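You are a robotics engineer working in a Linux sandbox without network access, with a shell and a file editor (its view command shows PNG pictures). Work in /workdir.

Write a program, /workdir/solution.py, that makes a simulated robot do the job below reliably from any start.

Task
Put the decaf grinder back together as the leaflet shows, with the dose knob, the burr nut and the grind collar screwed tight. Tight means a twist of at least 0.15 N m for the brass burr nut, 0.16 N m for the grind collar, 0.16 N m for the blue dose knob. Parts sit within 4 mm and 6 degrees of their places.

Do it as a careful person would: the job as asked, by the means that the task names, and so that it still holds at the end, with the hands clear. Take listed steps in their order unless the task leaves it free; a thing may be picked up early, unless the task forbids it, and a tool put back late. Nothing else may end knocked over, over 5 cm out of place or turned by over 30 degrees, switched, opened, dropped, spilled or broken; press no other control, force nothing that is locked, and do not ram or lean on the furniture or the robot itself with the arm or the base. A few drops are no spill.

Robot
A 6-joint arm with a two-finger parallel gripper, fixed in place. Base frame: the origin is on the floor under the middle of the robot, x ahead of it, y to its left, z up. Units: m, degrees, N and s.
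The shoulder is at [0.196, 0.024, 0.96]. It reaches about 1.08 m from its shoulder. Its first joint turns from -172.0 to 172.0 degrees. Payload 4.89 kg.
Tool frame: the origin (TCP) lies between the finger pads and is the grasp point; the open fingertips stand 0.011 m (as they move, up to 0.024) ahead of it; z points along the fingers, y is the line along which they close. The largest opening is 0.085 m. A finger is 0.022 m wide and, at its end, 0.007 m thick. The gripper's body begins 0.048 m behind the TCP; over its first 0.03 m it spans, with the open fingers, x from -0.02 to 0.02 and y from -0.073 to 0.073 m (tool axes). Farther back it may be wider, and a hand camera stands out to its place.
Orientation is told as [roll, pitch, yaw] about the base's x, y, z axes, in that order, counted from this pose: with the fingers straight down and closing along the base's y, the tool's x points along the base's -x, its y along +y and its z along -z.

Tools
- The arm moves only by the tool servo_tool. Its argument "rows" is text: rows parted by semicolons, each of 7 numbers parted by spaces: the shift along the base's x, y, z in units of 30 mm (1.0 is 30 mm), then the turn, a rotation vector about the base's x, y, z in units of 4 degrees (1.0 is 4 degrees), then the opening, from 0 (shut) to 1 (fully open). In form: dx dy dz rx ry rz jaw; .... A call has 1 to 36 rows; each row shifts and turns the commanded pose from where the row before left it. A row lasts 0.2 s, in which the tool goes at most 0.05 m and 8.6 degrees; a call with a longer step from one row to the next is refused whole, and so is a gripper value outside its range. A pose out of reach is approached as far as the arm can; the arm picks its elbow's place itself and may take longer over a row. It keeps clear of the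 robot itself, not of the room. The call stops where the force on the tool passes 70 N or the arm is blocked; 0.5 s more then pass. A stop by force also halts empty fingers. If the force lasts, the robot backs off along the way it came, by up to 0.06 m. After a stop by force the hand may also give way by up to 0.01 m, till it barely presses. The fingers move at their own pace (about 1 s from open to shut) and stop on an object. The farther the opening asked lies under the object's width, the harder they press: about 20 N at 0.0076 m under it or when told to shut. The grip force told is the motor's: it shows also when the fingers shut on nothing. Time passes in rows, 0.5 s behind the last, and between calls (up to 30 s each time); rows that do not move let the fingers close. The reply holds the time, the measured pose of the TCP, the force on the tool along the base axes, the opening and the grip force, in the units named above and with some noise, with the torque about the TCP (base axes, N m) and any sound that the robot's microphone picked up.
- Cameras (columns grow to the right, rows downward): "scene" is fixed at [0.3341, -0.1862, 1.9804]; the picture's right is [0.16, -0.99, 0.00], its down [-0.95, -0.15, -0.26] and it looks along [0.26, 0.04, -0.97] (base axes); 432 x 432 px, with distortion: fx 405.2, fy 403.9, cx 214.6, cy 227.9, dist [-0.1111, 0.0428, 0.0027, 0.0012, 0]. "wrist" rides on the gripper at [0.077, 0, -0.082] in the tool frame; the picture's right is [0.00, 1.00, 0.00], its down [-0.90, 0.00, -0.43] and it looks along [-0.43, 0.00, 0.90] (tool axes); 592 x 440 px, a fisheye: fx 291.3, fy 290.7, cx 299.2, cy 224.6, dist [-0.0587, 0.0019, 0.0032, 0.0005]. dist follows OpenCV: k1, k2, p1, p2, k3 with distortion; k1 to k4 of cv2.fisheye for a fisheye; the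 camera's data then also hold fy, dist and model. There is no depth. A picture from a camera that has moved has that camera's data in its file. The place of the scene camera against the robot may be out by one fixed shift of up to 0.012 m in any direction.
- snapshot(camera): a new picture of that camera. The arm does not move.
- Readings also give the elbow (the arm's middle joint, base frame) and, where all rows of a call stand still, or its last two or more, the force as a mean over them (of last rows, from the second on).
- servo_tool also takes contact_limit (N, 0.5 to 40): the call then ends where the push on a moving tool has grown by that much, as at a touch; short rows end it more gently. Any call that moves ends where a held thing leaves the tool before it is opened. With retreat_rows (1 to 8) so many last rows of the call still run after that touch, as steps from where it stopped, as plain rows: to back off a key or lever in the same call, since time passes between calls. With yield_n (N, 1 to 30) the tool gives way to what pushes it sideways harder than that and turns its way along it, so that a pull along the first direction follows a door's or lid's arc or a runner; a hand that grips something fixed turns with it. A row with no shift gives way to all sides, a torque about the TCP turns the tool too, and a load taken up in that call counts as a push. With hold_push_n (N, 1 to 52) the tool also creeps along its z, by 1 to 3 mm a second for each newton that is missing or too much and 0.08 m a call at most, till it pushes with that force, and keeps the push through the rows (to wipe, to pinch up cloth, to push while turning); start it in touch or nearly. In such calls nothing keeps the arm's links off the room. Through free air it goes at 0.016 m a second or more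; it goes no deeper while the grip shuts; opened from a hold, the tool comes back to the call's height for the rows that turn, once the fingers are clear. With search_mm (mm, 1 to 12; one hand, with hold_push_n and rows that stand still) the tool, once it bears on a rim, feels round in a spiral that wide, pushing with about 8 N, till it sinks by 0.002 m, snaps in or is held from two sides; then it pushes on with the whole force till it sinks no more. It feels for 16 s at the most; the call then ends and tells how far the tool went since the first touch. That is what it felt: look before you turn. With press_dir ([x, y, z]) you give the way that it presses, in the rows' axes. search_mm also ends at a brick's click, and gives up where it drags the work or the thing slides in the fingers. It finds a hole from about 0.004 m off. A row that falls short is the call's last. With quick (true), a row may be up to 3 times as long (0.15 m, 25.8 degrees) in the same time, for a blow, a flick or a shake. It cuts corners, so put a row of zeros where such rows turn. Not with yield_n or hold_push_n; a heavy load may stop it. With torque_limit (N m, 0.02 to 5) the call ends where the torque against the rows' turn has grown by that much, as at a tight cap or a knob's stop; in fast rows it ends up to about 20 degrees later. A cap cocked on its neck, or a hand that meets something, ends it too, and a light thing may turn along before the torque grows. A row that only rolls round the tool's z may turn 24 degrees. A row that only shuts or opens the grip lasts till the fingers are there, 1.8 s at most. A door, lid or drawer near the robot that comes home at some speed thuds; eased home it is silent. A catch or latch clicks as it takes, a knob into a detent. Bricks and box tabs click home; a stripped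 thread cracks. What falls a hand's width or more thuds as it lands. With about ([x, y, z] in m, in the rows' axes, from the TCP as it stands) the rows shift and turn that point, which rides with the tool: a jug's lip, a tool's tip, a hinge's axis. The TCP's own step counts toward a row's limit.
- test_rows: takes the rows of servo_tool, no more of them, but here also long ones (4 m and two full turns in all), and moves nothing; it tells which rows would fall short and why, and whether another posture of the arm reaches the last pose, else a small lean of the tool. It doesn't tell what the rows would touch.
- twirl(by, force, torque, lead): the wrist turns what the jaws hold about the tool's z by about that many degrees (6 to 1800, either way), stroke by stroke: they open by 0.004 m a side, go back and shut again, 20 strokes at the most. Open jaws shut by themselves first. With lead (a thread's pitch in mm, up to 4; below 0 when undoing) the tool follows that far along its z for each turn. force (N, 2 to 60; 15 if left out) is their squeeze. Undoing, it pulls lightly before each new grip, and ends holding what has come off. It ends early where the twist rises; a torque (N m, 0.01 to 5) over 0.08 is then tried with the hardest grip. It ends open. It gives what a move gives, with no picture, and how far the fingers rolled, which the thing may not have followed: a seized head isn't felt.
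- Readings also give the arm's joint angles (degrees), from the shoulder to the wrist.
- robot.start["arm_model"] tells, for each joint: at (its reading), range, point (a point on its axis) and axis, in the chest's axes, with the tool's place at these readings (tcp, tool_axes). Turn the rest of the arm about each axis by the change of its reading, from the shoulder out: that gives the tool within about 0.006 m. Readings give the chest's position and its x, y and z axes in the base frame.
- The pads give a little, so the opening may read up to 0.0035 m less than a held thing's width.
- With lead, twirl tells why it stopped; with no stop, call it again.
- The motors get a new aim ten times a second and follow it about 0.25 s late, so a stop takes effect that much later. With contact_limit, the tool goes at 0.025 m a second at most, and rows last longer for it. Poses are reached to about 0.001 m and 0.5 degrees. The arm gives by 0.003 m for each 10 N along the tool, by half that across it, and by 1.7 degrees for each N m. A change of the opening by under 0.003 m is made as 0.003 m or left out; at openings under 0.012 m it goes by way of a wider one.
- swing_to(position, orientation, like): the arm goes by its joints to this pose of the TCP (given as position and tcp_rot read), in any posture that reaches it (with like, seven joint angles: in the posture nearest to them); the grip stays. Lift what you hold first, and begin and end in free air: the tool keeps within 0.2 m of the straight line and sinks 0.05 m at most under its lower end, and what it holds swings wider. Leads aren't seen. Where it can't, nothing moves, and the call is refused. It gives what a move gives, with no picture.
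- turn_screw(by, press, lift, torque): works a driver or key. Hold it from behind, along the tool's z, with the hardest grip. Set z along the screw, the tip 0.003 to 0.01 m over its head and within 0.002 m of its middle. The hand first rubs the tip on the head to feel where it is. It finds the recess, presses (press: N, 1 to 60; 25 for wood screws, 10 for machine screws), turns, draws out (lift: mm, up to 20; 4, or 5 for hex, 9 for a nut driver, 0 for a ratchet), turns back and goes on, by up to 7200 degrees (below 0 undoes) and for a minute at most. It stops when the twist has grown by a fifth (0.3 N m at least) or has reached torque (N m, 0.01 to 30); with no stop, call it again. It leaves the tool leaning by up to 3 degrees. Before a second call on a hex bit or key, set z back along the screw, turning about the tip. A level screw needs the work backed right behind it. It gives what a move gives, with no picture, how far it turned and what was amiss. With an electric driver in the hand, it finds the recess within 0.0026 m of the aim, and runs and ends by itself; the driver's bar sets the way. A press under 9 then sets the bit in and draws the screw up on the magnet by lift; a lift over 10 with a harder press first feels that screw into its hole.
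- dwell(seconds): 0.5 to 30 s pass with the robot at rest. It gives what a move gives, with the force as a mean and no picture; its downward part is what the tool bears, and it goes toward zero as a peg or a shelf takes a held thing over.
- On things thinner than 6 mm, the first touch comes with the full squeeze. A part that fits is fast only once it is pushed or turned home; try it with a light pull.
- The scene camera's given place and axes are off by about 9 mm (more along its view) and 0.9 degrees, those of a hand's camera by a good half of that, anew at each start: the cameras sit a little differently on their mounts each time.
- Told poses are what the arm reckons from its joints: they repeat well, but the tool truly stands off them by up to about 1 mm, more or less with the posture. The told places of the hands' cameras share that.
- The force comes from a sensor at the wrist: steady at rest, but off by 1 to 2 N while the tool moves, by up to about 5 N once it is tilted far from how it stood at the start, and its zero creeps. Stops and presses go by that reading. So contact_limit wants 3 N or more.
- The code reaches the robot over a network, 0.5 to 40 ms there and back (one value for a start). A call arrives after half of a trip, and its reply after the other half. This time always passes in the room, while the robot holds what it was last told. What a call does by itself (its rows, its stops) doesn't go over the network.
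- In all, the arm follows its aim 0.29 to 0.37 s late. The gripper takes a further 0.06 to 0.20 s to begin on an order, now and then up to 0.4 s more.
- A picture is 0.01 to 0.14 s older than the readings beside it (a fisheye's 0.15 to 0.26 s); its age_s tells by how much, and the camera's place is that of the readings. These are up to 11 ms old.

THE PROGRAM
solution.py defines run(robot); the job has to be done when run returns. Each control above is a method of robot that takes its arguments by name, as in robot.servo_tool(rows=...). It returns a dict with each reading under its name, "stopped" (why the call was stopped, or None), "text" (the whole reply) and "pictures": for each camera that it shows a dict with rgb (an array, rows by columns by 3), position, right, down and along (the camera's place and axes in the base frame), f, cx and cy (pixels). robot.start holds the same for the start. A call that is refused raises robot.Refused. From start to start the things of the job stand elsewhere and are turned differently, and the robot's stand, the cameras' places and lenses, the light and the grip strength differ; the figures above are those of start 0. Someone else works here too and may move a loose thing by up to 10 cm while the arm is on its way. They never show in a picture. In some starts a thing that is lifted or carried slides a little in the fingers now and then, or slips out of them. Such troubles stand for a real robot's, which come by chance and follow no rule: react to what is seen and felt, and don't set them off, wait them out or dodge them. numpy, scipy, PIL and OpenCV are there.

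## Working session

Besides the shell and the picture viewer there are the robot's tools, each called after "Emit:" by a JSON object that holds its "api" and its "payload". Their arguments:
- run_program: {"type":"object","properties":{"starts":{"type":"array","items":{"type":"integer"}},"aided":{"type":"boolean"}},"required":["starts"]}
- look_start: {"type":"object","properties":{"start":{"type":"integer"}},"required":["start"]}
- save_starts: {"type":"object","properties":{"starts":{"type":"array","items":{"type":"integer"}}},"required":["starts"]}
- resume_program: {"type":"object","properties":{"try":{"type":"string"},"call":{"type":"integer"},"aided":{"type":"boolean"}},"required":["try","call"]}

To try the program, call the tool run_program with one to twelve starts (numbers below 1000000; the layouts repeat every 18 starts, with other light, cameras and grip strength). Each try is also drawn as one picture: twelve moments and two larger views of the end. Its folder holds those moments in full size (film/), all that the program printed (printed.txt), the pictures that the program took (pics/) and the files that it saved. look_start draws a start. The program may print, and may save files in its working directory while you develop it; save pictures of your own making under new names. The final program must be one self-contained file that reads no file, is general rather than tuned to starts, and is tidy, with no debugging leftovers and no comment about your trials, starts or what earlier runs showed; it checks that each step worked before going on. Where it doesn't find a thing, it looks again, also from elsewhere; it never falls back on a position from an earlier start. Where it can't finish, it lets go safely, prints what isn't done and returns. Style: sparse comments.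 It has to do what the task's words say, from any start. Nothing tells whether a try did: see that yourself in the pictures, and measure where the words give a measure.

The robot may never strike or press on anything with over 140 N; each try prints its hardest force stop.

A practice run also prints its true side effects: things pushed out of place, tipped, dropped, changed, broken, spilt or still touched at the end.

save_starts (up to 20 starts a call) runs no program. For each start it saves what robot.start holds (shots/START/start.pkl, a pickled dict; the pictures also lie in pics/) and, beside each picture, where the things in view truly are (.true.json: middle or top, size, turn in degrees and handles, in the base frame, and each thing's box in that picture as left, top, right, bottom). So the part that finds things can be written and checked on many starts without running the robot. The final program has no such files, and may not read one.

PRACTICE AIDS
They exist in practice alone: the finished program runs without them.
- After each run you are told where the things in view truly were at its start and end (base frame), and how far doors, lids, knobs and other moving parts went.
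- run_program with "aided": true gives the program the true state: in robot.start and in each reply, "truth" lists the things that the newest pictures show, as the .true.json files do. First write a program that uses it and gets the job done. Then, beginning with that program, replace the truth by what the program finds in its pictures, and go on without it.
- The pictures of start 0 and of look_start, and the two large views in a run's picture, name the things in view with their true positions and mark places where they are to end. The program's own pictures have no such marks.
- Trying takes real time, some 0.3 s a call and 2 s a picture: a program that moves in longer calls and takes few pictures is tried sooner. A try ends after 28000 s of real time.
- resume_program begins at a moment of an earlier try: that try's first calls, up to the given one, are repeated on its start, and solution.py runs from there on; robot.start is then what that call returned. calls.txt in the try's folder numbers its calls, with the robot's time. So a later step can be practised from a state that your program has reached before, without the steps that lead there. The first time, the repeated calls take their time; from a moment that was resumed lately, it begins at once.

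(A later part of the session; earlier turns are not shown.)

```bash
cd /workdir && cat src/40_grinder.py src/45_find.py src/47_scene.py src/50_arm.py src/55_hand.py
```

```text
def find_grinder(view, table):
    """The rough pose of the teal base plate, from its outline on the table; None if it is not seen."""
    cell = 5 * MM
    x, y = np.meshgrid(np.arange(0.1, 1.3, cell), np.arange(-1.0, 1.0, cell))
    uv = view.project(np.stack([x, y, 0 * x + table + 15 * MM], -1))
    rgb = sample(view.soft, uv) ** 2
    seen = sample(view.free, uv, cv2.INTER_NEAREST) > 0
    white = np.percentile(rgb[seen], 85, axis=0)
    r, g, b = np.moveaxis(rgb / white, -1, 0)
    teal = (seen & (g > 1.15 * r + 0.01) & (b > 1.3 * r + 0.01) & (b > g) & (r < 0.5)).astype(np.float32)
    teal = np.maximum(teal, np.float32(0.6) * (seen & (r < 0.3) & (g > 0.95 * r)))
    light = (seen & (np.minimum(r, g) > 0.45)).astype(np.float32)
    u, v = np.meshgrid(*[np.arange(-44, 45) * cell] * 2)
    best = (0.0, None, None)
    for yaw in range(-90, 90, 3):
        c, s, _ = toward(yaw)
        out = np.maximum(abs(u * c + v * s) - 155 * MM, abs(v * c - u * s) - 72 * MM)
        rim, around = (out < 0) & (out > -25 * MM), (out > 3 * MM) & (out < 25 * MM)
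        score = (cv2.filter2D(teal - 0.5 * light, -1, rim / rim.sum())
                 + cv2.filter2D(0.5 * light - teal, -1, around / around.sum()))
        k = np.unravel_index(score.argmax(), score.shape)
        if score[k] > best[0]:
            best = (score[k], vec(x[k], y[k], table), yaw)
    if best[0] < 0.55:
        return None

    def edge_share(pose):
        target = (view, lambda q: view.camera.inv() * pose.moved(vec(*q)), GRINDER.outline, view.free)
        return fit_edges([target], (0, 0), (5 * MM, 5 * MM), (4, 2, 1.5))[1]

    return max((Pose(best[1] + toward(yaw) * 15 * MM, spin(UP, yaw)) for yaw in (best[2], best[2] + 180)),
               key=edge_share)


def calibrate(views, grinder):
    """The grinder's pose and the camera's error on its mount, from views of the grinder and the finger pads."""
    def mount(x):
        return Pose(x[4:7], cv2.Rodrigues(x[7:])[0])

    def pose(x):
        return Pose(grinder.p + x[:3], spin(UP, x[3]) @ grinder.R)

    targets = []
    for v in views:
        targets += [(v, lambda q, v=v: (v.told * mount(q)).inv() * pose(q), GRINDER.outline, v.free),
                    (v, lambda q, v=v: (v.told * mount(q)).inv() * v.tool, lambda eye, v=v: pad_edges(v.gap), None)]
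    spread = [8 * MM, 8 * MM, 5 * MM, 3] + [6 * MM] * 3 + [0.01] * 3
    x, share = fit_edges(targets, np.zeros(10), spread, (16, 14, 12, 10, 8, 6, 4, 3, 2, 1.5, 1.5))
    return pose(x), mount(x), share
class Sweep:
    """What several views show on level planes over a patch of the table."""
    CELL, LEVEL = 2 * MM, 4 * MM

    def __init__(self, views, frame, xs, ys):
        self.views, self.frame, self.cache = views, frame, {}
        self.x, self.y = (lo + np.arange(math.ceil((hi - lo) / self.CELL / 8) * 8) * self.CELL for lo, hi in (xs, ys))

    def layer(self, level, tone):
        """One plane's map of a tone, or its two maps of edge directions."""
        if (level, tone) not in self.cache:
            size = (len(self.x), len(self.y))
            x, y = np.meshgrid(self.x.reshape(-1, 4).mean(1), self.y.reshape(-1, 4).mean(1))
            P = self.frame(np.stack([x, y, 0 * x + level * self.LEVEL], -1))
            total = np.zeros((2 if tone else 3,) + size[::-1], np.float32)
            for v in self.views:
                d = v.camera.p - P
                w = ramp(d[..., 2] / np.linalg.norm(d, axis=2), 0.6, 0.95) * (0.3 / np.linalg.norm(d, axis=2)) ** 2
                if w.any():
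                    uv = cv2.resize(np.float32(v.project(P)), size)
                    w = cv2.resize(np.float32(w), size) * cv2.remap(v.open, uv, None, cv2.INTER_NEAREST)
                    flat = cv2.remap(v.tone(tone) if tone else v.soft, uv, None, cv2.INTER_LINEAR)
                    for sums, values in zip(total, (1, flat) if tone else (1, *edge_directions(flat))):
                        sums += w * values
            self.cache[level, tone] = [np.pad(k / (total[0] + 0.2), 70) for k in total[1:]]
        return self.cache[level, tone]

    def gather(self, P, tone, weights):
        total = np.zeros((len(self.y), len(self.x)), np.float32)
        for (i, j, k), w in zip(np.round(P / (self.CELL, self.CELL, self.LEVEL)).astype(int), weights):
            for plane, weight in zip(self.layer(k, tone), w):
                cv2.scaleAdd(plane[70 + j:70 + j + len(self.y), 70 + i:70 + i + len(self.x)], weight, total, total)
        return np.maximum(total / len(P), 0)

    def score(self, shape, pose):
        """How well the shape, posed so, fits at each cell."""
        P, T, skins = shape.from_above(pose.R[2])
        scores = [self.gather(pose(Q), tone, np.ones((len(Q), 1))) for tone, Q in skins.items()]
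        if 'coil' not in skins:
            scores.append(self.gather(pose(P), None, -doubled(T @ pose.R.T)))
        return np.prod(scores, axis=0) ** (1 / len(scores))

    def candidates(self, shape, poses, count):
        best, which = np.full((len(self.y), len(self.x)), -1.0), 0
        for k, pose in enumerate(poses):
            score = self.score(shape, pose)
            best, which = np.maximum(best, score), np.where(score > best, k, which)
        rows, cols = np.nonzero(best >= cv2.dilate(best, np.ones((9, 9), np.uint8)))
        order = np.argsort(-best[rows, cols])[:count]
        return [(best[j, i], self.frame * poses[which[j, i]].moved(vec(self.x[i], self.y[j])))
                for j, i in zip(rows[order], cols[order])]


def best_views(views, p, count=4):
    def worth(v):
        d = v.camera.p - p
        return sample(v.free, v.project(p), cv2.INTER_NEAREST) * ramp(unit(d)[2], 0.45, 0.9) / norm(d)

    return [v for v in sorted(views, key=worth, reverse=True)[:count] if worth(v) > 0]


def likeness(shape, pose, views):
    """How well the edges and the colours of a shape show at a pose, up to 1."""
    edges, rims, tones = [], [], []
    for v in views:
        eye = pose.inv()(v.camera.p)
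        P, T = shape.outline(eye)
        uv, across = across_edges(lambda Q: v.project(pose(Q)), P, T)
        shown = sample(v.open, uv, cv2.INTER_NEAREST) > 0
        cover = v.paint(shape.solids, pose)
        rim = sample(cover, uv + 2 * across, cv2.INTER_NEAREST) != sample(cover, uv - 2 * across, cv2.INTER_NEAREST)
        strength = (sample(v.grain, uv) * doubled(across)).sum(1)
        edges.append(strength[shown])
        rims.append(strength[shown & rim])
        for tone in sorted(set(shape.tones) - {''}):
            Q = thinned(shape.skin[shape.tones == tone], 150)
            uv = v.project(pose(Q[~shape.hides(Q, eye)]))
            tones.append(sample(v.tone(tone), uv)[sample(v.open, uv, cv2.INTER_NEAREST) > 0])

    def mean(lists):
        return float(sum(k.sum() for k in lists) / (sum(map(len, lists)) + 8))

    return (mean(edges) + mean(rims)) / 2 * (min(mean(tones) / 0.45, 1) if tones else 1)


def refine(shape, pose, views, rise=0.3 * MM, reaches=(4, 3, 2, 1.5)):
    def place(x):
        return pose.turned(spin(UP, x[3]), pose(shape.middle)).moved(x[:3])

    targets = [(v, lambda x, v=v: v.camera.inv() * place(x), shape.outline, v.open) for v in views]
    return place(fit_edges(targets, np.zeros(4), (3 * MM, 3 * MM, rise, 4), reaches)[0])


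def resting(shape, tilt):
    R = spin((0, 1, 0), tilt)
    return Pose(-(R @ shape.middle) * (1, 1, 0) - (shape.corners @ R.T)[:, 2].min() * UP, R) if tilt else Pose()


def match_outline(shape, tone, poses, views, reach=6 * MM):
    """The best of the poses, shifted on the table so that the shape covers the tone; and how well it does."""
    steps = np.arange(-reach, reach, reach / 20)
    shifts = np.stack(np.meshgrid(steps, steps, [0]), -1).reshape(-1, 3)
    best = (-1.0, None)
    for pose in poses:
        scores = []
        for v in views:
            middle = pose(shape.middle)
            half = int(1.6 * shape.radius * v.focal[0] / norm(middle - v.camera.p)) + 2
            centre, uv = v.project(middle), v.project(middle + shifts)
            fine = np.zeros((8 * half + 4,) * 2, np.uint8)
            for solid in shape.solids:
                if solid.tone == tone:
                    Q = v.project(pose(np.vstack([p for p, _ in solid.edges(UP, shape.step)])))
                    cv2.fillConvexPoly(fine, cv2.convexHull(np.int32(np.round((Q - centre + half) * 4 + 1.5))), 255)
            cover = cv2.GaussianBlur(np.float32(cv2.resize(fine, None, fx=0.25, fy=0.25, interpolation=cv2.INTER_AREA)),
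                                     (0, 0), 1.8)
            slack = int(abs(uv - centre).max()) + 2
            patch = cv2.getRectSubPix(v.tone(tone) * v.open, (2 * (half + slack) + 1,) * 2, tuple(centre))
            scores.append(sample(cv2.matchTemplate(patch, cover, cv2.TM_CCOEFF_NORMED), uv - centre + slack,
                                 cv2.INTER_CUBIC))
        score = np.mean(scores, axis=0)
        if score.max() > best[0]:
            best = (float(score.max()), pose.moved(shifts[score.argmax()]))
    return best
SUPPORTS = {'board': ('pin', 'spring'), 'stand': ('hopper',)}
BY_SIZE = (('board', 'pan', 'ring', 'doser lid', 'burr', 'carrier', 'collar', 'hopper', 'hopper lid', 'star'),
           ('stand', 'sweeper', 'knob', 'nut', 'pin', 'guard'), ('spring',))
TILTS = {'hopper': (0, 60.5), 'spring': (0, 90)}
TABLE_X, TABLE_Y = (-0.29, 0.34), (-0.59, 0.59)


def kind_of(name):
    return name.rstrip(' 123')


def ways_to_rest(kind):
    """The poses in which a thing may rest on the table, about the origin."""
    shape, poses = SHAPES[kind], []
    for tilt in TILTS.get(kind, (0,)):
        period = PERIODS.get(kind, 1) if tilt == 0 else 180 if kind == 'spring' else 360
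        step = min(math.degrees(4.5 * MM / shape.radius), 15) * (2 if tilt and kind == 'hopper' else 1)
        poses += [Pose(R=spin(UP, yaw)) * resting(shape, tilt) for yaw in np.arange(0, period, step)]
    return poses


class Thing:
    def __init__(self, kind, pose, loose=True):
        self.kind, self.shape, self.pose, self.loose = kind, SHAPES[kind], pose, loose

    @property
    def centre(self):
        return self.pose(self.shape.middle)

    def distance(self, P):
        return self.shape.distance((P - self.pose.p) @ self.pose.R)

    def overlaps(self, other):
        if self.kind in SUPPORTS.get(other.kind, ()) or other.kind in SUPPORTS.get(self.kind, ()):
            return False
        return any(cv2.pointPolygonTest(a.footprint(), tuple(b.centre[:2]), True) > -0.8 * b.girth()
                   for a, b in ((self, other), (other, self)))

    def footprint(self):
        return cv2.convexHull(np.float32(self.pose(self.shape.corners)[:, :2]))

    def girth(self):
        return cv2.pointPolygonTest(self.footprint(), tuple(self.centre[:2]), True)


class Scene:
    """Where the things stand, as far as is known."""

    def __init__(self, grinder):
        self.frame, self.table = grinder, grinder.p[2]
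        self.things = {kind: Thing(kind, grinder, loose=False) for kind in ('grinder', 'leaflet')}
        x, y = np.meshgrid(np.arange(-0.26, 0.14, 0.02), np.arange(-0.58, 0.58, 0.02))
        self.tabletop = grinder(np.c_[x.ravel(), y.ravel(), 0 * x.ravel()])

    def distances(self, points, radii, skip=(), within=0.025):
        """How far some balls are from each of the things that they come near."""
        found = {}
        for name, thing in self.things.items():
            near = np.linalg.norm(points - thing.centre, axis=1) - radii < thing.shape.radius + within
            if name not in skip and near.any():
                found[name] = min(within, (thing.distance(points[near]) - radii[near]).min())
        return found

    def floor(self, p):
        board = self.things.get('board')
        on_board = board and cv2.pointPolygonTest(board.footprint(), tuple(p[:2]), True) > -2 * MM
        return self.table + (8 * MM if on_board else 0)

    def mask(self, view, skip=()):
        """Closes the parts of a picture that show known things."""
        covered = np.zeros_like(view.free)
        for name, thing in self.things.items():
            if name not in skip and name != 'leaflet':
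                view.paint(thing.shape.solids[1:] if name in SUPPORTS else thing.shape.solids, thing.pose, covered)
        view.open = view.free * (1 - cv2.dilate(covered, np.ones((3, 3), np.uint8)))

    def examine(self, kind, pose, views):
        """How well a thing that rests about so shows in the views, and its better pose."""
        shape = SHAPES[kind]
        middle, bottom = pose(shape.middle), pose(shape.corners)[:, 2].min()
        floor = self.table if kind in SUPPORTS else self.floor(middle)
        views = best_views(views, middle)
        if not views:
            return 0.0, pose
        if kind == 'spring':
            spot = Pose((*middle[:2], floor), self.frame.R)
            return match_outline(shape, 'coil', [spot * k for k in ways_to_rest(kind)], views)
        levels = (floor, floor + 5 * MM) if kind == 'hopper' and pose.tilt < 10 else (floor,)
        poses = [refine(shape, pose.moved((z - bottom) * UP), views, reaches=(6, 4, 3, 2, 1.5)) for z in levels]
        if kind not in PERIODS and pose.tilt < 10:
            poses = [Pose(k.p, self.frame.R) for k in poses]
        return max(((likeness(shape, k, views), k) for k in poses), key=lambda found: found[0])

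    def find(self, names, views, xs=TABLE_X, ys=TABLE_Y):
        """Looks for things on a patch of the table, the large ones first so that they can be masked."""
        for kinds in BY_SIZE:
            for count in (3, 8):
                wanted = [name for name in names if kind_of(name) in kinds and name not in self.things]
                if wanted:
                    self.admit(wanted, self.propose(sorted(set(map(kind_of, wanted))), views, xs, ys, count))

    def propose(self, kinds, views, xs, ys, count):
        for view in views:
            self.mask(view)
        sweep, found = Sweep(views, self.frame, xs, ys), []
        for kind in kinds:
            poses = ways_to_rest(kind)
            if kind in SUPPORTS['board']:
                poses += [pose.moved(8 * MM * UP) for pose in poses]
            for rough, pose in sweep.candidates(SHAPES[kind], poses, count + 3 * (kind == 'spring')):
                score, pose = self.examine(kind, pose, views)
                found.append((score * rough if kind == 'spring' else score, Thing(kind, pose)))
        return sorted(found, key=lambda pair: -pair[0])

    def admit(self, names, found):
        for score, thing in found:
            name = next((n for n in names if kind_of(n) == thing.kind and n not in self.things), None)
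            crowded = any(thing.overlaps(t) for n, t in self.things.items() if n != 'leaflet')
            printed = self.things['leaflet'].distance(thing.centre) < -25 * MM
            if name and score > 0.38 and not crowded and not printed:
                thing.score = score
                self.things[name] = thing
SHOULDER = vec(0.06, 0, 0.96)
TWIST_RANGE = 168


class Posture:
    """How the arm stands, elbow up, for a pose of the tool."""
    UPPER, FORE = 0.425, 0.392

    def __init__(self, tool):
        self.wrist, self.axis = tool.p - 0.242 * tool.axis, tool.axis
        out = (self.wrist - SHOULDER) * (1, 1, 0)
        self.bearing = heading(out) - math.degrees(math.asin(0.134 / max(norm(out), 0.134)))
        self.ahead, self.side = toward(self.bearing), toward(self.bearing + 90)
        back = unit(np.cross(self.side, tool.axis))
        self.knuckle = self.wrist + 0.1 * back
        self.span = math.hypot((self.knuckle - SHOULDER) @ self.ahead, self.knuckle[2] - SHOULDER[2])
        self.twist = math.degrees(math.atan2(np.cross(tool.R[:, 0], back) @ tool.axis, back @ tool.R[:, 0]))
        self.in_reach = 0.15 < self.span < self.UPPER + self.FORE - 0.008
        self.sound = self.in_reach and abs(self.twist) < TWIST_RANGE and abs(self.side @ tool.axis) < 0.9

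    def balls(self):
        """Centres and radii of balls that cover the forearm and the wrist."""
        end = self.knuckle - 0.127 * self.side
        cosine = (self.UPPER ** 2 + self.span ** 2 - self.FORE ** 2) / (2 * self.UPPER * self.span)
        rise = math.asin((end[2] - SHOULDER[2]) / self.span) + math.acos(np.clip(cosine, -1, 1))
        elbow = SHOULDER + self.UPPER * (math.cos(rise) * self.ahead + math.sin(rise) * UP)
        centres = [*np.linspace(elbow, end, 8), (end + self.knuckle) / 2, self.knuckle, self.wrist,
                   self.wrist + 0.06 * self.axis]
        return np.array(centres), np.array([48] * 7 + [60, 50, 62, 60, 46]) * MM


def within_reach(pose):
    """The pose, drawn toward the shoulder until the arm reaches it."""
    for _ in range(100):
        posture = Posture(pose)
        if posture.in_reach:
            break
        pose = pose.moved(posture.ahead * math.copysign(5 * MM, 0.5 - posture.span))
    return pose


def split_turn(R):
    """A tool orientation as the rotation vector that tips it and the yaw before that."""
    tip = unit(np.cross(-UP, R[:, 2])) * math.radians(angle_between(-UP, R[:, 2]))
    return tip, heading((cv2.Rodrigues(-tip)[0] @ R @ FINGERS_DOWN)[:, 0])


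def between(a, b, step=0.048, turn=8.0):
    """Poses that lead straight from a to b, never rolling the wrist past its end."""
    tips, yaws = [], []
    for pose in (a, b):
        (tip, yaw), posture = split_turn(pose.R), Posture(pose)
        tips.append(tip)
        yaws.append(posture.bearing + posture.twist + wrap(yaw - posture.bearing - posture.twist))
    swing = math.degrees(norm(tips[1] - tips[0])) + abs(yaws[1] - yaws[0])
    n = max(1, math.ceil(norm(b.p - a.p) / step), math.ceil(swing / turn))
    return [Pose(a.p + t * (b.p - a.p),
                 cv2.Rodrigues(tips[0] + t * (tips[1] - tips[0]))[0] @ tool_axes(yaws[0] + t * (yaws[1] - yaws[0])))
            for t in np.arange(1, n + 1) / n]
STILL = np.zeros(6)


def row(shift=(0, 0, 0), turn=(0, 0, 0)):
    return np.r_[np.asarray(shift) / 0.03, np.asarray(turn) / 4]


class Hand:
    """Moves the tool and takes its pictures."""

    def __init__(self, robot):
        self.robot, self.reading = robot, robot.start
        self.jaw, self.mount = 1.0, Pose()
        self.from_camera = told_camera(robot.start['pictures']['wrist']).inv() * self.pose

    @property
    def pose(self):
        R = Rotation.from_euler('xyz', self.reading['tcp_rot'], degrees=True).as_matrix()
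        return Pose(self.reading['position'], R @ FINGERS_DOWN)

    @property
    def gap(self):
        return self.reading['finger_gap']

    def look(self):
        picture = self.robot.snapshot(camera='wrist')['pictures']['wrist']
        return View(picture, told_camera(picture) * self.from_camera, self.gap, self.mount)

    def send(self, rows, **options):
        """Runs the rows; returns why they stopped, if they did."""
        for i in range(0, len(rows), 36):
            text = '; '.join(' '.join(f'{v:.5f}' for v in (*r, self.jaw)) for r in rows[i:i + 36])
            self.reading = self.robot.servo_tool(rows=text, **options)
            if self.reading['stopped']:
                break
        return self.reading['stopped']

    def move(self, *poses, step=0.048, rest=3, **options):
        rows, last = [], self.pose
        for pose in poses:
            for now in between(last, pose, step):
                rows.append(row(now.p - last.p, Rotation.from_matrix(now.R @ last.R.T).as_rotvec(degrees=True)))
                last = now
            rows.append(STILL)
        return self.send(rows[:-1] + [STILL] * rest, **options)

    def shift(self, by, step=0.02, rest=0, **options):
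        n = max(1, math.ceil(norm(by) / step))
        return self.send([row(by / n)] * n + [STILL] * rest, **options)

    def settle(self, pose, point, tolerance=0.35 * MM):
        """Brings the tool to a pose despite the joints' friction; point, in the tool frame, matters most."""
        for _ in range(5):
            miss = pose(point) - self.pose(point)
            turn = Rotation.from_matrix(pose.R @ self.pose.R.T).magnitude()
            if norm(miss[:2]) < tolerance and abs(miss[2]) < 1.5 * MM and turn < math.radians(0.5):
                return None
            stopped = self.move(pose, step=0.01, rest=1)
            if stopped:
                return stopped

    def set_gap(self, gap):
        self.jaw = float(np.clip(gap / FULL_GAP, 0, 1))
        return self.send([STILL])

    def roll(self, degrees, **options):
        n = max(1, math.ceil(abs(degrees) / 23.5))
        return self.send([row(turn=self.pose.axis * degrees / n)] * n + [STILL], **options)

    def twirl(self, **options):
        self.reading = self.robot.twirl(**options)
        self.jaw = self.gap / FULL_GAP
        return self.reading['stopped']
```

```bash
cd /workdir && cat src/60_plan.py src/70_job.py
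```

```text
class Hold:
    """Where a part is gripped, in mm: a point between the pads, the height that the fingertips come down to, the
    width, and the radius of the wall for parts that are pinched by their wall."""

    def __init__(self, anchor, tips, width, wall=0.0):
        self.anchor, self.depth = vec(*anchor) * MM, (anchor[2] - tips) * MM
        self.width, self.wall = width * MM, wall * MM
        self.wide, self.free = self.width + 14 * MM, self.width + 8 * MM


HOLDS = {
    'pan': Hold((-57, 0, 16), 9, 22),
    'star': Hold((0, 0, 20), 14.5, 22),
    'sweeper': Hold((0, 0, 10), 5, 22),
    'knob': Hold((0, 0, 7), 3, 25),
    'ring': Hold((0, 0, 52), 42, 3, wall=45.5),
    'doser lid': Hold((0, 0, 21), 13.5, 20),
    'burr': Hold((0, 0, 20), 14.5, 22),
    'nut': Hold((0, 0, 7), 3, 20),
    'spring': Hold((0, 0, 8), 4, 11),
    'carrier': Hold((0, 0, 44), 33, 41),
    'collar': Hold((0, 0, 50), 41.5, 54),
    'pin': Hold((0, 0, 37), 30, 14),
    'hopper': Hold((0, 0, 90), 80, 3, wall=53.3),
    'guard': Hold((0, 0, 50), 40, 12),
    'hopper lid': Hold((0, 0, 21), 13.5, 20),
}
PAD_HALF = 11 * MM
LEANS = (0, 15, -15, 22, 30, -30, 45, -45, -52, 60, -60)
OFFSETS = ((0, 0), (5, 0), (-5, 0), (0, 5))


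def grips(thing, square=False):
    """Tool poses that hold a thing where it rests, each with its cost; square ones lie along its axis."""
    hold, pose = HOLDS[thing.kind], thing.pose
    floor = pose(thing.shape.corners)[:, 2].min()
    if pose.tilt > 20:
        yaws = (heading(pose.axis), heading(-pose.axis))
    else:
        yaws = pose.yaw + np.arange(0, 360, 180 if thing.kind == 'pan' else 15)
    ways = itertools.product(yaws, LEANS[:1] if square else LEANS, OFFSETS[:1] if square else OFFSETS,
                             (-1, 1) if hold.wall else (0,))
    for yaw, lean, (slide, rise), side in ways:
        R, sign = tool_axes(yaw, lean), math.copysign(1, lean)
        anchor = pose(hold.anchor) + side * hold.wall * R[:, 1]
        corner = anchor + toward(yaw) * (slide * MM - sign * PAD_HALF * math.cos(math.radians(2 * lean)))
        corner[2] = max(anchor[2] - hold.depth, floor + 1.5 * MM) + rise * MM
        if corner[2] < anchor[2] - 1.5 * MM:
            tool = Pose(corner - R @ vec(sign * PAD_HALF, 0, tip_reach(hold.width)), R)
            slant = angle_between(tool.axis, -pose.axis)
            yield (abs(lean) + slant * (3 if hold.wall else 1)) / 8 + (abs(slide) + rise) * 0.8, tool


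def backed(tool, distance):
    return tool.moved(-distance * tool.axis)


def lifted(pose, height):
    return pose.moved(height * UP)


class Planner:
    """Chooses grips and routes that keep the arm, the hand and its load clear of the things around."""

    def __init__(self, scene):
        self.scene = scene

    def gaps(self, tool, gap, skip=(), load=None):
        """The distance from each thing nearby, and from the table."""
        points, radii = hand_balls(round(gap / MM))
        centres, sizes = Posture(tool).balls()
        carried = np.zeros((0, 3)) if load is None else load.pose(thinned(load.shape.skin, 400))
        P = np.vstack([tool(points), centres, tool(carried)])
        r = np.r_[radii, sizes, np.zeros(len(carried))]
        return self.scene.distances(P, r, skip), (P[:, 2] - r).min() - self.scene.table

    def strain(self, tools, gaps, least, skip=()):
        """A cost for the tightness of some poses; infinite if one can't be taken."""
        worst = collections.defaultdict(lambda: 1.0)
        if not all(Posture(tool).sound for tool in tools):
            return math.inf
        for tool, gap in zip(tools, gaps):
            distances, height = self.gaps(tool, gap, skip)
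            for name, distance in distances.items():
                worst[name] = min(worst[name], distance)
            if height < 0.8 * MM or any(d < least for name, d in distances.items() if name != 'leaflet'):
                return math.inf
        leaflet = max(0.0, -worst.pop('leaflet', 0.0)) / MM
        return leaflet / 4 + sum(max(0.0, 12 - distance / MM) ** 2 for distance in worst.values()) / 15

    def picking(self, name, grip):
        thing = self.scene.things[name]
        hold = HOLDS[thing.kind]
        tools = [backed(grip, d) for d in (0, 0.02, 0.045)]
        tools += [within_reach(backed(grip, 0.1)), within_reach(lifted(grip, 0.03))]
        hand = hand_balls(round(hold.wide / MM))
        closing = grip(hand[0] + (0, 0, tip_reach(hold.width) - tip_reach(hold.wide)))
        if min((thing.distance(P) - hand[1]).min() for P in (closing, tools[1](hand[0]))) < 0.8 * MM:
            return math.inf
        return self.strain(tools, [hold.wide] * 5, 2 * MM, skip=[name])

    def placing(self, name, tools, load):
        """The cost of taking the load through the tool poses, and of letting go at the last."""
        hold = HOLDS[load.kind]
        leave = [backed(tools[-1], d) for d in (0, 0.02, 0.05)]
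        cost = self.strain(leave + tools[::-1], [hold.free] * 3 + [hold.width] * len(tools), 0.8 * MM, skip=[name])
        for a, b in zip(tools[:-2], tools[1:-1]):
            for tool in between(a, b, step=0.015):
                if cost < math.inf and min(self.gaps(tool, hold.width, [name], load)[0].values(), default=1) < 2.5 * MM:
                    return math.inf
        return cost

    def choose(self, name, paths, start, square=False):
        """The best grip on a thing and the path, out of some with their costs, to put it down by; or None."""
        thing, known = self.scene.things[name], {}

        def turning(a, b):
            twist = Posture(b).twist
            return abs(twist - Posture(a).twist) / 60 + (abs(twist) / 120) ** 2

        best, tried = (math.inf, None), 0
        options = [(cost + turning(start, grip), grip) for cost, grip in grips(thing, square) if Posture(grip).sound]
        for cost, grip in sorted(options, key=lambda option: option[0]):
            if cost >= best[0] or tried > 12:
                break
            tried += best[1] is not None
            cost += self.picking(name, grip)
            load = Thing(thing.kind, grip.inv() * thing.pose)
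            for k, (extra, path) in enumerate(paths if cost < best[0] else ()):
                tools = [pose * load.pose.inv() for pose in path]
                extra += turning(grip, tools[-1]) + angle_between(tools[-1].axis, -UP) / 15
                if cost + extra < best[0]:
                    key = tuple(np.round(np.r_[tools[0].p, tools[-1].p, tools[-1].R.ravel() / 20] / MM))
                    if key not in known:
                        known[key] = self.placing(name, tools, load)
                    if cost + extra + known[key] < best[0]:
                        best = (cost + extra + known[key], (grip, path))
        return best[1]

    def route(self, start, goal, gap, load, direct=False):
        """Waypoints that lead over everything to the goal."""
        def clear(a, b, margin):
            return all(min(self.gaps(tool, gap, load=load)[0].values(), default=1) > margin
                       for tool in [a] + between(a, b, step=0.025, turn=12))

        if direct and clear(start, goal, 6 * MM):
            return [goal]
        hanging = max(k.p[2] - self.scene.table - self.gaps(k, gap, load=load)[1] for k in (start, goal))
        for z in self.scene.table + 0.12 + hanging + np.arange(0, 0.36, 0.02):
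            ends = [within_reach(lifted(k, max(0.0, z - k.p[2]))) for k in (start, goal)]
            if clear(*ends, 18 * MM):
                return [k for k, near in zip(ends, (start, goal)) if norm(k.p - near.p) > 2 * MM] + [goal]
        raise Trouble('there is no clear way for the hand')

    def free_spots(self, name, near):
        """Roomy places on the table within easy reach, the best first."""
        thing, spots = self.scene.things[name], []
        ring = np.array([toward(a) for a in range(0, 360, 30)] + [vec(0, 0)]) * thing.shape.radius * 0.8 + 5 * MM * UP
        for p in self.scene.tabletop:
            x, y, _ = self.scene.frame.inv()(p)
            if 0.42 < norm((p - SHOULDER)[:2]) < 0.8 and x > -0.25 + thing.shape.radius and abs(y) < 0.5:
                room = min(self.scene.distances(p + ring, np.zeros(len(ring)), [name], 0.06).values(), default=0.06)
                if room > 10 * MM:
                    spots.append((norm(p - near) - 10 * room, p))
        return [p for _, p in sorted(spots, key=lambda spot: spot[0])]
class Step:
    """A step of the leaflet, in mm: the part, the thing that it is centred on, its seat in that thing's frame, its
    yaw there, how far above the seat it first meets its guide, and its thread's pitch if it is screwed on."""

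    def __init__(self, name, base, seat, entry, yaw=0.0, pitch=0.0):
        self.name, self.kind, self.base = name, kind_of(name), base
        self.seat, self.entry, self.yaw, self.pitch = vec(*seat) * MM, entry * MM, yaw, pitch


STEPS = [
    Step('pan', 'grinder', (-120, 0, 18), 4),
    Step('star', 'grinder', (-120, 0, 95), 52, yaw=90),
    Step('sweeper', 'grinder', (-120, 0, 121), 26, yaw=90),
    Step('knob', 'grinder', (-120, 0, 137), 10, pitch=1.25),
    Step('ring', 'grinder', (-120, 0, 95), 56),
    Step('doser lid', 'ring', (0, 0, 57), 5),
    Step('burr', 'grinder', (0, 0, 171), 36),
    Step('nut', 'grinder', (0, 0, 197), 10, pitch=1.25),
    *[Step(f'spring {k + 1}', 'grinder', (*post[:2] / MM, 187.5), 23) for k, post in enumerate(POSTS)],
    Step('carrier', 'grinder', (0, 0, 183.5), 27),
    Step('collar', 'grinder', (0, 0, 176), 62, pitch=2.0),
    Step('pin', 'grinder', (0, -69, 150), 22),
    Step('hopper', 'carrier', (0, 0, 41.5), 13),
    Step('guard', 'hopper', (0, 0, 15), 86),
    Step('hopper lid', 'hopper', (0, 0, 95), 5),
]
TABLE_GUESS = 0.74
HOVER = 14 * MM


class Job:
    def __init__(self, robot):
        self.hand = Hand(robot)
        self.scene = self.planner = self.load = None

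    # Looking

    def look(self):
        view = self.hand.look()
        view.find_white(self.scene.tabletop)
        return view

    def register(self):
        """Finds the grinder, and with it the camera's error on its mount."""
        for y, yaw in ((-0.12, 0), (-0.4, -30), (0.15, 10), (-0.25, 20)):
            self.hand.move(Pose((0.62, y, 1.2), tool_axes(yaw)))
            views = [self.hand.look()]
            grinder = find_grinder(views[0], TABLE_GUESS)
            if grinder is None:
                continue
            for x, z, turn, lean in ((-60, 300, 90, 0), (-60, 300, 0, 0), (-60, 300, -90, 0), (-130, 260, 0, 20)):
                self.hand.move(within_reach(grinder * Pose(vec(x, 0, z) * MM, tool_axes(turn, lean))))
                views.append(self.hand.look())
            grinder, mount, share = calibrate(views, grinder)
            if share > 0.5:
                self.hand.mount, self.scene = mount, Scene(grinder)
                self.planner = Planner(self.scene)
                for view in views:
                    view.camera = view.told * mount
                    view.find_white(self.scene.tabletop)
                return views[1:]
        raise GiveUp('the grinder was not found')

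    def views_from(self, spots, height, yaw=0):
        views = []
        for x, y in spots:
            self.travel(within_reach(self.scene.frame * Pose((x, y, height), tool_axes(yaw))))
            views.append(self.look())
        return views

    def survey(self, names, views=(), shift=0.0):
        spots = [(x + shift, y - shift) for x, y in ((-0.17, 0.13), (-0.17, 0.38), (0.05, 0.38), (0.05, 0.13),
                                                     (0.05, -0.13), (0.05, -0.38), (-0.17, -0.38), (-0.17, -0.13))]
        self.scene.find(names, [*views, *self.views_from(spots, 0.28)])

    def search(self, names, near):
        """Looks for things again: around where they were, then all over the table."""
        for name in names:
            self.scene.things.pop(name, None)
        x, y, _ = self.scene.frame.inv()(near)
        views = self.views_from([(x + dx, y + dy) for dx, dy in ((-0.03, -0.08), (0.1, 0), (-0.03, 0.08))], 0.22)
        self.scene.find(names, views, np.clip((x - 0.2, x + 0.2), *TABLE_X), np.clip((y - 0.2, y + 0.2), *TABLE_Y))
        for shift in (0.0, -0.04):
            if any(name not in self.scene.things for name in names):
                self.survey(names, shift=shift)

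    def sight(self, name, views):
        """Updates a loose thing's pose from pictures; false if the newest doesn't show it there."""
        thing = self.scene.things[name]
        for view in views:
            self.scene.mask(view, [name])
        score, pose = self.scene.examine(thing.kind, thing.pose, views if thing.kind == 'spring' else views[-1:])
        self.note('sight', name, score=score, pose=pose, old=thing.pose)
        if score < 0.3:
            return False
        thing.pose = pose
        return True

    def strays(self, name, view):
        """The neighbours of a thing that the picture doesn't show where they were."""
        centre, gone = self.scene.things[name].centre, []
        for other, thing in self.scene.things.items():
            if thing.loose and other != name and other not in SUPPORTS and norm(thing.centre - centre) < 0.24:
                self.scene.mask(view, [other])
                shown = sample(view.open, view.project(thing.pose(thinned(thing.shape.corners, 100))), cv2.INTER_NEAREST)
                if shown.mean() > 0.7 and unit(view.camera.p - thing.centre)[2] > 0.7:
                    score = self.scene.examine(thing.kind, thing.pose, [view])[0]
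                    self.note('stray', other, score=score)
                    if score < 0.2:
                        gone.append(other)
        return gone

    def note(self, *words, **values):
        pass

    # Moving

    def travel(self, goal, direct=False):
        gap = max(self.hand.gap, self.hand.jaw * FULL_GAP)
        stopped = self.hand.move(*self.planner.route(self.hand.pose, goal, gap, self.load, direct))
        if stopped or norm(self.hand.pose.p - goal.p) > 8 * MM:
            raise Trouble(f'the hand did not get there: {stopped}')

    def goal(self, step, yaw=0.0):
        base = Pose(self.scene.things[step.base].pose.p, self.scene.frame.R)
        return base * Pose(step.seat, spin(UP, step.yaw + yaw))

    def paths(self, step):
        """The ways, each with its cost, by which a part may come to its seat."""
        if step.kind == 'pan':
            goal = self.goal(step)
            over = lifted(goal, 15 * MM)
            entries = [(abs(a) / 30, over.moved(goal.R @ toward(a + 180) * 0.11)) for a in range(-90, 91, 30)]
            return [(cost, [lifted(entry, 0.09), entry, over, goal]) for cost, entry in entries]
        goals = [self.goal(step, yaw) for yaw in range(0, 360, PERIODS.get(step.kind, 15))]
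        return [(drop / 2, [lifted(goal, step.entry + HOVER), lifted(goal, drop * MM)])
                for goal in goals for drop in ((0, 4, 8) if step.kind == 'spring' else (0,))]

    def detours(self, name):
        """Paths to free spots on the table, where a part can be taken anew: upright, or else as it lies."""
        thing = self.scene.things[name]
        spots = self.planner.free_spots(name, thing.centre)
        spots = spots[:1] + [p for p in spots if norm(p - spots[0]) > 0.1][:1]
        for rest in (Pose(), resting(thing.shape, thing.pose.tilt))[:1 + (thing.pose.tilt > 20)]:
            for spot in spots:
                goals = [(yaw, Pose(spot, spin(UP, heading(spot - SHOULDER) + yaw)) * rest) for yaw in range(-180, 180, 15)]
                fussy = thing.kind == 'pan' or rest.tilt > 20
                yield [(fussy * abs(yaw) / 15, [lifted(goal, 0.03), goal]) for yaw, goal in goals]

    def inspect(self, name):
        """Looks at a thing and its neighbours from above, and searches for those that have been moved."""
        for _ in range(4):
            if name not in self.scene.things:
                raise GiveUp(f'the {name} was not found')
            thing = self.scene.things[name]
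            above = Pose((*thing.centre[:2], self.scene.table + max(0.15, thing.shape.height + 0.1)), FINGERS_DOWN)
            yaw = Posture(above).bearing
            self.travel(within_reach(Pose(above.p + 0.055 * toward(yaw), tool_axes(yaw))))
            view = self.look()
            gone = self.strays(name, view) + ([] if self.sight(name, [view]) else [name])
            if not gone:
                return view
            self.search(gone, thing.centre)
        raise Trouble(f'the {name} does not stay put')

    def pick(self, name, grip, view):
        thing, hand = self.scene.things[name], self.hand
        hold, planned = HOLDS[thing.kind], thing.pose
        rise = planned(thing.shape.corners)[:, 2].max() + 18 * MM - grip(vec(0, 0, tip_reach(hold.width)))[2]
        distance = rise / -grip.axis[2]
        hand.jaw = hold.wide / FULL_GAP
        self.travel(within_reach(backed(grip, distance)), direct=True)
        if (not self.sight(name, [view, self.look()]) or norm(thing.pose(hold.anchor) - planned(hold.anchor)) > 6 * MM
                or abs(thing.pose.axis @ planned.axis) < 0.9):
            raise Trouble(f'the {name} is not where it was')
        grip = thing.pose * planned.inv() * grip
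        hand.settle(backed(grip, distance), vec(0, 0, 0.02), tolerance=0.7 * MM)
        if hand.shift(grip.axis * ((grip.p - hand.pose.p) @ grip.axis), step=5 * MM, rest=1, contact_limit=5):
            if norm(hand.pose.p - grip.p) > 4 * MM:
                raise Trouble(f'the fingers met something before the {name}')
            hand.shift(-1 * MM * grip.axis)
        hand.set_gap(0)
        if abs(hand.gap - hold.width) > 4 * MM:
            raise Trouble(f'the fingers missed the {name}')
        view = self.look()
        self.scene.mask(view, [name])
        expected = thing.pose.moved(grip.R[:, 1] * ((view.tool.p - grip.p) @ grip.R[:, 1]))
        pose = expected if thing.kind == 'spring' else refine(thing.shape, expected, [view])
        self.note('gripped', name, pose=pose, old=expected, tool=view.tool)
        self.load = Thing(thing.kind, view.tool.inv() * pose)
        del self.scene.things[name]
        if hand.move(within_reach(lifted(hand.pose, 25 * MM)), step=0.013, rest=0):
            raise Trouble(f'the {name} did not come up')

    def set_down(self, name, path):
        hand = self.hand
        self.travel(path[0] * self.load.pose.inv())
        hand.shift(path[-1].p - path[0].p - 10 * MM * UP, step=5 * MM, contact_limit=3)
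        self.release(name, path[-1], True)

    def fetch(self, step):
        """Takes up a part so that it can go to its seat, setting it down nearer first if need be; returns the path."""
        for _ in range(3):
            view = self.inspect(step.name)
            choice = self.planner.choose(step.name, self.paths(step), self.hand.pose, square=bool(step.pitch))
            if choice:
                self.pick(step.name, choice[0], view)
                return choice[1]
            choices = (self.planner.choose(step.name, paths, self.hand.pose) for paths in self.detours(step.name))
            choice = next(filter(None, choices), None)
            if not choice:
                break
            self.pick(step.name, choice[0], view)
            self.set_down(step.name, choice[1])
        raise GiveUp(f'the {step.name} cannot be gripped where it is')

    def release(self, name, pose, loose):
        hand = self.hand
        hand.set_gap(HOLDS[self.load.kind].free)
        self.scene.things[name], self.load = Thing(self.load.kind, pose, loose), None
        hand.shift(-0.05 * hand.pose.axis, rest=3)
```

```bash
cd /workdir && cat dev/learn.py dev/log.py build.py tmp/lg.py tmp/ed.py tmp/h1.py
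```

```text
def T(job, name):
    full = {'pan':'grounds pan','star':'dosing star','sweeper':'green sweeper','ring':'clear doser ring','doser lid':'silver doser lid','burr':'lower burr','spring':'small spring','carrier':'upper burr carrier','pin':'red stop pin','hopper':'bean hopper','guard':'finger guard','hopper lid':'black hopper lid','knob':'blue dose knob','nut':'brass burr nut','collar':'grind collar'}[kind_of(name)]
    return [(r1(job.scene.frame.inv()(t['centre'])), t['yaw'], t['tilt'], r1(np.array(t['foot_top_z']) - 0.74)) for t in job.hand.robot.truth or [] if t['name'] == full]
def at(job): return r1(job.scene.frame.inv()((job.hand.pose * job.load.pose).p))
def screw(job, step):
    hand = job.hand; hold = HOLDS[step.kind]; total = 0
    for k in range(12):
        by = Posture(hand.pose).twist + 163
        s = hand.roll(by, torque_limit=0.1, hold_push_n=4); total += by
        print('   stroke', round(total), at(job), hand.reading['ft_force'], hand.reading['ft_torque'], round(Posture(hand.pose).twist), hand.reading['time_s'], (s or '')[:90])
        if s: break
        hand.set_gap(hold.free); hand.roll(Posture(hand.pose).twist - 163); hand.set_gap(0)
    for k in range(2):
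        s = hand.twirl(by=360, force=20, torque=0.24, lead=step.pitch)
        print('   twirl', at(job), hand.reading['time_s'], s, [l for l in hand.reading['text'].split('\n') if 'roll' in l or 'strokes' in l])
        if s: break
def put(job, step, path):
    hand = job.hand
    job.travel(path[0] * job.load.pose.inv())
    for pose in path[1:-1]: hand.move(pose * job.load.pose.inv(), step=0.02)
    job.look(); job.note('hover', step.name, load=job.load.pose, goal=path[-1])
    hand.settle(path[-2] * job.load.pose.inv(), job.load.pose.p)
    goal = path[-1]; z = lambda: (hand.pose * job.load.pose).p[2] - goal.p[2]
    s = hand.shift(-(z() + 0.015) * UP, step=5 * MM, contact_limit=4)
    print('  lowered', at(job), round(z() * 1000, 1), hand.reading['ft_force'], bool(s))
    if z() > 3 * MM and not step.pitch and step.kind != 'pan':
        s = hand.send([STILL] * 2, hold_push_n=8, search_mm=4, press_dir=[0, 0, -1])
        print('  searched', at(job), round(z() * 1000, 1), hand.reading['ft_force'], hand.reading['time_s'], s)
    job.look()
    if step.pitch: screw(job, step)
    pose = hand.pose * job.load.pose
    job.release(step.name, Pose(pose.p, goal.R), False)
    job.look(); job.note('done', step.name, pose=pose)
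    print('  TRUE', T(job, step.name))
def work(robot):
    e = resumed(robot); spy = Spy(robot, e['call'] if e else 0)
    if e: job = thaw(spy, e['state'])
    else:
        job = Job(spy)
        job.survey([*SUPPORTS, *(s.name for s in STEPS)], job.register())
    names = [s.name for s in STEPS]
    for step in STEPS[names.index(e['name']) if e else 0:]:
        checkpoint(job, step.name); print('==', step.name, 'call', spy.calls, spy.time)
        for k in range(3):
            try: path = job.fetch(step); break
            except Trouble as e:
                print('  TROUBLE', e)
                if job.load: raise
                job.hand.set_gap(HOLDS[step.kind].wide)
        else: return
        print('  held', r1(job.load.pose.p), job.hand.gap, job.hand.reading['tcp_rot'])
        put(job, step, path)
    job.travel(within_reach(job.scene.frame * Pose((-0.2, -0.15, 0.36), tool_axes(30, 20)))); job.look()
def run(robot):
    try: work(robot)
    except Exception: print(traceback.format_exc()[-600:])
    finally: pickle.dump(LOG, open('log.pkl', 'wb'))
import pickle, time, os, traceback
LOG = []
def r1(x, k=1000): return np.round(np.array(x) * k, 1).tolist()
class Spy:
    def __init__(s, robot, calls=0):
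        s.r, s.start, s.Refused, s.calls, s.truth, s.time, s.loud = robot, robot.start, robot.Refused, calls, None, 0, False
    def __getattr__(s, name):
        def call(**k):
            r = getattr(s.r, name)(**k); s.calls += 1
            s.time = r.get('time_s', s.time)
            if name == 'snapshot':
                s.truth = r.get('truth'); s.picture = {k: v for k, v in r['pictures']['wrist'].items() if k != 'rgb'}
            else:
                known = ('time_s', 'position', 'tcp_rot', 'ft_force', 'ft_torque', 'finger_gap', 'gripper_force', 'joint angles', 'elbow', 'chest position', 'chest axes', 'mean force', "joints allow a turn about the tool's z of")
                extra = [l[:170] for l in r['text'].split('\n') if l.split(':')[0] not in known and l != r['stopped']]
                LOG.append(dict(what='call', call=s.calls, name=name, args={a: b for a, b in k.items() if a != 'rows'}, rows=k.get('rows', '').count(';') + 1, extra=extra, reading={a: b for a, b in r.items() if a not in ('truth', 'pictures', 'text')}))
            return r
        return call
_look = Hand.look
def look(self):
    v = _look(self); s = self.robot
    LOG.append(dict(what='view', call=s.calls, time=s.time, picture=s.picture, tool=(v.tool.p, v.tool.R), gap=v.gap, truth=s.truth)); v.call = s.calls
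    return v
Hand.look = look
def note(self, *words, **values):
    s = self.hand.robot
    LOG.append(dict(what='note', call=s.calls, time=s.time, words=words, values={k: (v.p, v.R) if isinstance(v, Pose) else v for k, v in values.items()}))
Job.note = note
def freeze(job):
    return dict(mount=(job.hand.mount.p, job.hand.mount.R), cam=(job.hand.from_camera.p, job.hand.from_camera.R), jaw=job.hand.jaw, things={n: (t.kind, t.pose.p, t.pose.R, t.loose) for n, t in job.scene.things.items()})
def thaw(robot, state):
    job = Job.__new__(Job); h = job.hand = Hand.__new__(Hand)
    h.robot, h.reading, h.jaw, h.mount, h.from_camera = robot, robot.start, state['jaw'], Pose(*state['mount']), Pose(*state['cam'])
    job.scene = Scene(Pose(*state['things']['grinder'][1:3])); job.planner = Planner(job.scene); job.load = None
    job.scene.things = {n: Thing(k, Pose(p, R), l) for n, (k, p, R, l) in state['things'].items()}
    return job
def checkpoint(job, name):
    s = job.hand.robot
    job.hand.send([STILL])
    LOG.append(dict(what='state', call=s.calls, time=s.time, name=name, state=freeze(job), position=job.hand.reading['position']))
    pickle.dump(LOG, open('log.pkl', 'wb'))
def resumed(robot):
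    import glob
    if robot.start['time_s'] < 1: return None
    for f in sorted(glob.glob('../*/log.pkl'), reverse=True):
        if int(f[3:6]) < 9: break
        try: L = pickle.load(open(f, 'rb'))
        except Exception: continue
        for e in L:
            if e['what'] == 'state' and abs(e['time'] - robot.start['time_s']) < 3 and norm(np.array(e['position']) - robot.start['position']) < 0.002:
                LOG.append(dict(e)); return e
    raise RuntimeError('no state')
import sys, glob
parts = [open(f).read().strip('\n') for f in sorted(glob.glob('src/*.py'))] + [open(f).read().strip('\n') for f in sys.argv[1:]]
open('solution.py', 'w').write('\n\n\n'.join(parts) + '\n')
open('sol.py', 'w').write('\n\n\n'.join(open(f).read().strip('\n') for f in sorted(glob.glob('src/*.py'))) + '\n')
import sys,pickle,json,glob; sys.path.insert(0,'.'); sys.path.insert(0,'tmp')
from sol import *
from mont import mont
FULL={'pan':'grounds pan','star':'dosing star','sweeper':'green sweeper','ring':'clear doser ring','doser lid':'silver doser lid','burr':'lower burr','spring':'small spring','carrier':'upper burr carrier','pin':'red stop pin','hopper':'bean hopper','guard':'finger guard','hopper lid':'black hopper lid','knob':'blue dose knob','nut':'brass burr nut','collar':'grind collar'}
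def r1(x,k=1000): return np.round(np.array(x)*k,1).tolist()
class Run:
    def __init__(s,name):
        s.dir=glob.glob(f'runs/*{name}')[0] if not name.startswith('runs') else name
        s.L=pickle.load(open(s.dir+'/log.pkl','rb')); s.states=[e for e in s.L if e['what']=='state']
        st=s.states[0]['state']; s.mount=Pose(*st['mount']); s.g=Pose(*st['things']['grinder'][1:3]); s.views={e['call']:e for e in s.L if e['what']=='view'}
        s.notes=[e for e in s.L if e['what']=='note']; s.top=Scene(s.g).tabletop
    def view(s,call):
        e=s.views[call]; fs=glob.glob(f'{s.dir}/pics/*_wrist.png'); f=[f for f in fs if int(f.split('/')[-1].split('_')[0])==call][0]
        v=View({**e['picture'],'rgb':cv2.imread(f)[...,::-1].copy()},Pose(*e['tool']),e['gap'],s.mount); v.find_white(s.top); v.truth=e['truth']; v.call=call; return v
    def scene(s,call):
        st=[e for e in s.states if e['call']<=call][-1]['state']; sc=Scene(s.g); sc.things={n:Thing(k,Pose(p,R),l) for n,(k,p,R,l) in st['things'].items()}; return sc
    def true(s,call,kind): return [t for t in s.views[call]['truth'] or [] if t['name']==FULL[kind_of(kind)]]
    def calls(s,a,b):
        for e in s.L:
            if a<=e['call']<=b:
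                if e['what']=='call':
                    r=e['reading']; print(e['call'],r['time_s'],e['name'][:5],e['rows'],e['args'],np.round(s.g.inv()(r['position'])*1000).astype(int).tolist(),[round(k) for k in r['tcp_rot']],r['ft_force'],r['ft_torque'],round(r['finger_gap']*1000,1),(r['stopped'] or '')[:60],e['extra'] or '')
                elif e['what']=='note': print('    ',e['words'],{k:(r1(s.g.inv()(v[0])) if isinstance(v,tuple) else round(v,2) if isinstance(v,float) else v) for k,v in e['values'].items()})
def crop(v,c,R,size=330,items=(),gamma=0.6):
    u=v.project(np.array(c)); r=R*291/norm(np.array(c)-v.camera.p); s=size/2/r
    M=np.array([[-s,0,size/2+s*u[0]],[0,-s,size/2+s*u[1]]])
    im=cv2.warpAffine((255*(v.rgb[...,::-1]/255.)**gamma).astype(np.uint8),M,(size,size),flags=cv2.INTER_CUBIC)
    for sh,pose in items:
        P,T=sh.outline(pose.inv()(v.camera.p))
        for q in v.project(pose(P))@M[:,:2].T+M[:,2]: cv2.circle(im,(int(round(q[0])),int(round(q[1]))),1 if size>400 else 0,(0,0,255),-1)
    return im
def whole(v): return (255*(v.rgb[::-1,::-1,::-1]/255.)**0.7).astype(np.uint8)
if __name__=='__main__' and len(sys.argv)>3: Run(sys.argv[1]).calls(int(sys.argv[2]),int(sys.argv[3]))
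def sub(path, *pairs):
    s=open(path).read()
    for a,b in zip(pairs[::2],pairs[1::2]):
        assert s.count(a)>=1,(path,a[:60])
        s=s.replace(a,b)
    open(path,'w').write(s)
def cut(path,a,b,new):
    s=open(path).read(); i=s.index(a); j=s.index(b,i) if b else len(s)
    open(path,'w').write(s[:i]+new+s[j:])
exec(open('tmp/lg.py').read().split("if __name__")[0])
for name in sys.argv[1:]:
    R=Run(name); print(name)
    for e in R.notes:
        n=e['words'][1]
        if e['words'][0]=='stray' and e['values']['score']<0.4: print('  stray',e['call'],n,round(e['values']['score'],2))
        if e['words'][0]=='sight':
            d=norm(Pose(*e['values']['pose'])(SHAPES[kind_of(n)].middle)-Pose(*e['values']['old'])(SHAPES[kind_of(n)].middle))
            if e['values']['score']<0.4 or d>0.002: print('  sight',e['call'],n,round(e['values']['score'],2),r1(d),round(Pose(*e['values']['pose']).tilt))
        if e['words'][0]=='hover':
            tool=Pose(*R.views[e['call']]['tool']); p=tool*Pose(*e['values']['load']); T=R.true(e['call'],n)
            if not T: print('  hover',n,'no truth'); continue
            S=SHAPES[kind_of(n)]; t=min(T,key=lambda t:norm(np.array(t['centre'])-p.p)); d=np.array(t['centre'])-p(S.middle)
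            if abs(d[2])>0.0022 or t['tilt']>1 or (norm(d[:2])>0.002 and n!='carrier'): print('  hover',e['call'],n,r1(d@tool.R),t['tilt'])
```

```bash
cd /workdir && python3 tmp/h1.py 009_start7 009_start15 009_start9 009_start2; for s in 7 15 9 2; do echo == $s; grep -E "^==|TROUBLE|Error|Trouble" runs/009_start$s/printed.txt | tr '\n' ';' ; echo; done
```

```text
009_start7
  sight 31 pan 0.78 3.1 0
  hover 40 pan [2.8, 0.2, 2.0] 4
  stray 89 nut 0.33
  hover 150 ring [-1.0, 0.4, 5.2] 0
  sight 386 hopper 0.5 4.8 0
  sight 388 hopper 0.71 4.7 0
009_start15
  hover 57 star [-0.4, -0.1, 4.2] 0
  hover 147 ring [-0.5, 0.0, 4.3] 0
  sight 244 spring 1 0.94 3.4 90
  sight 246 spring 1 0.94 2.8 0
  sight 265 spring 2 0.96 3.1 0
009_start9
  stray 29 ring 0.0
  stray 37 ring 0.0
  stray 45 ring 0.0
  stray 53 ring 0.0
  sight 64 pan 0.76 3.3 0
  hover 73 pan [2.8, -0.2, -2.3] 0
009_start2
  sight 31 pan 0.77 3.3 0
  hover 41 pan [2.0, 0.2, -2.7] 0
  sight 72 sweeper 0.0 0.8 0
  sight 75 sweeper 0.0 0.0 0
== 7
== pan call 27 73.4;== star call 49 105.0;== sweeper call 67 128.8;== knob call 87 153.0;== ring call 139 269.8;== doser lid call 162 306.6;== burr call 187 338.2;== nut call 204 360.2;== spring 1 call 251 522.1;== spring 2 call 272 550.2;== spring 3 call 289 573.2;== carrier call 312 606.1;== collar call 330 631.7;== pin call 366 709.5;== hopper call 384 736.7;== guard call 405 764.5;    raise Trouble(f'the hand did not get there: {stopped}');<run_path>.Trouble: the hand did not get there: stopped in row 5: the held thing left the tool; the commanded pose is now the measured one;
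== 15
== pan call 27 71.9;== star call 47 105.6;== sweeper call 64 136.5;== knob call 84 162.0;== ring call 137 272.1;== doser lid call 159 318.5;== burr call 176 339.7;== nut call 197 365.3;== spring 1 call 242 512.0;  TROUBLE the spring 1 is not where it was;== spring 2 call 263 544.9;    raise Trouble(f'the hand did not get there: {stopped}');<run_path>.Trouble: the hand did not get there: stopped in row 10: the held thing left the tool; the commanded pose is now the measured one;
== 9
== pan call 27 72.4;  TROUBLE the pan does not stay put;== star call 84 146.7;== sweeper call 103 171.5;== knob call 125 204.3;== ring call 176 318.9;== doser lid call 193 343.4;== burr call 215 370.1;    raise Trouble(f'the hand did not get there: {stopped}');<run_path>.Trouble: the hand did not get there: stopped in row 8: the held thing left the tool; the commanded pose is now the measured one;
== 2
== pan call 27 72.7;== star call 50 103.9;== sweeper call 68 129.1;  TROUBLE the sweeper is not where it was;== knob call 102 174.7;== ring call 148 286.5;== doser lid call 171 318.3;== burr call 188 340.6;== nut call 207 364.5;== spring 1 call 254 493.1;  TROUBLE the hand did not get there: None;  TROUBLE the hand did not get there: stopped in row 3: the held thing left the tool; the commanded pose is now the measured one;  TROUBLE the hand did not get there: None;
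```

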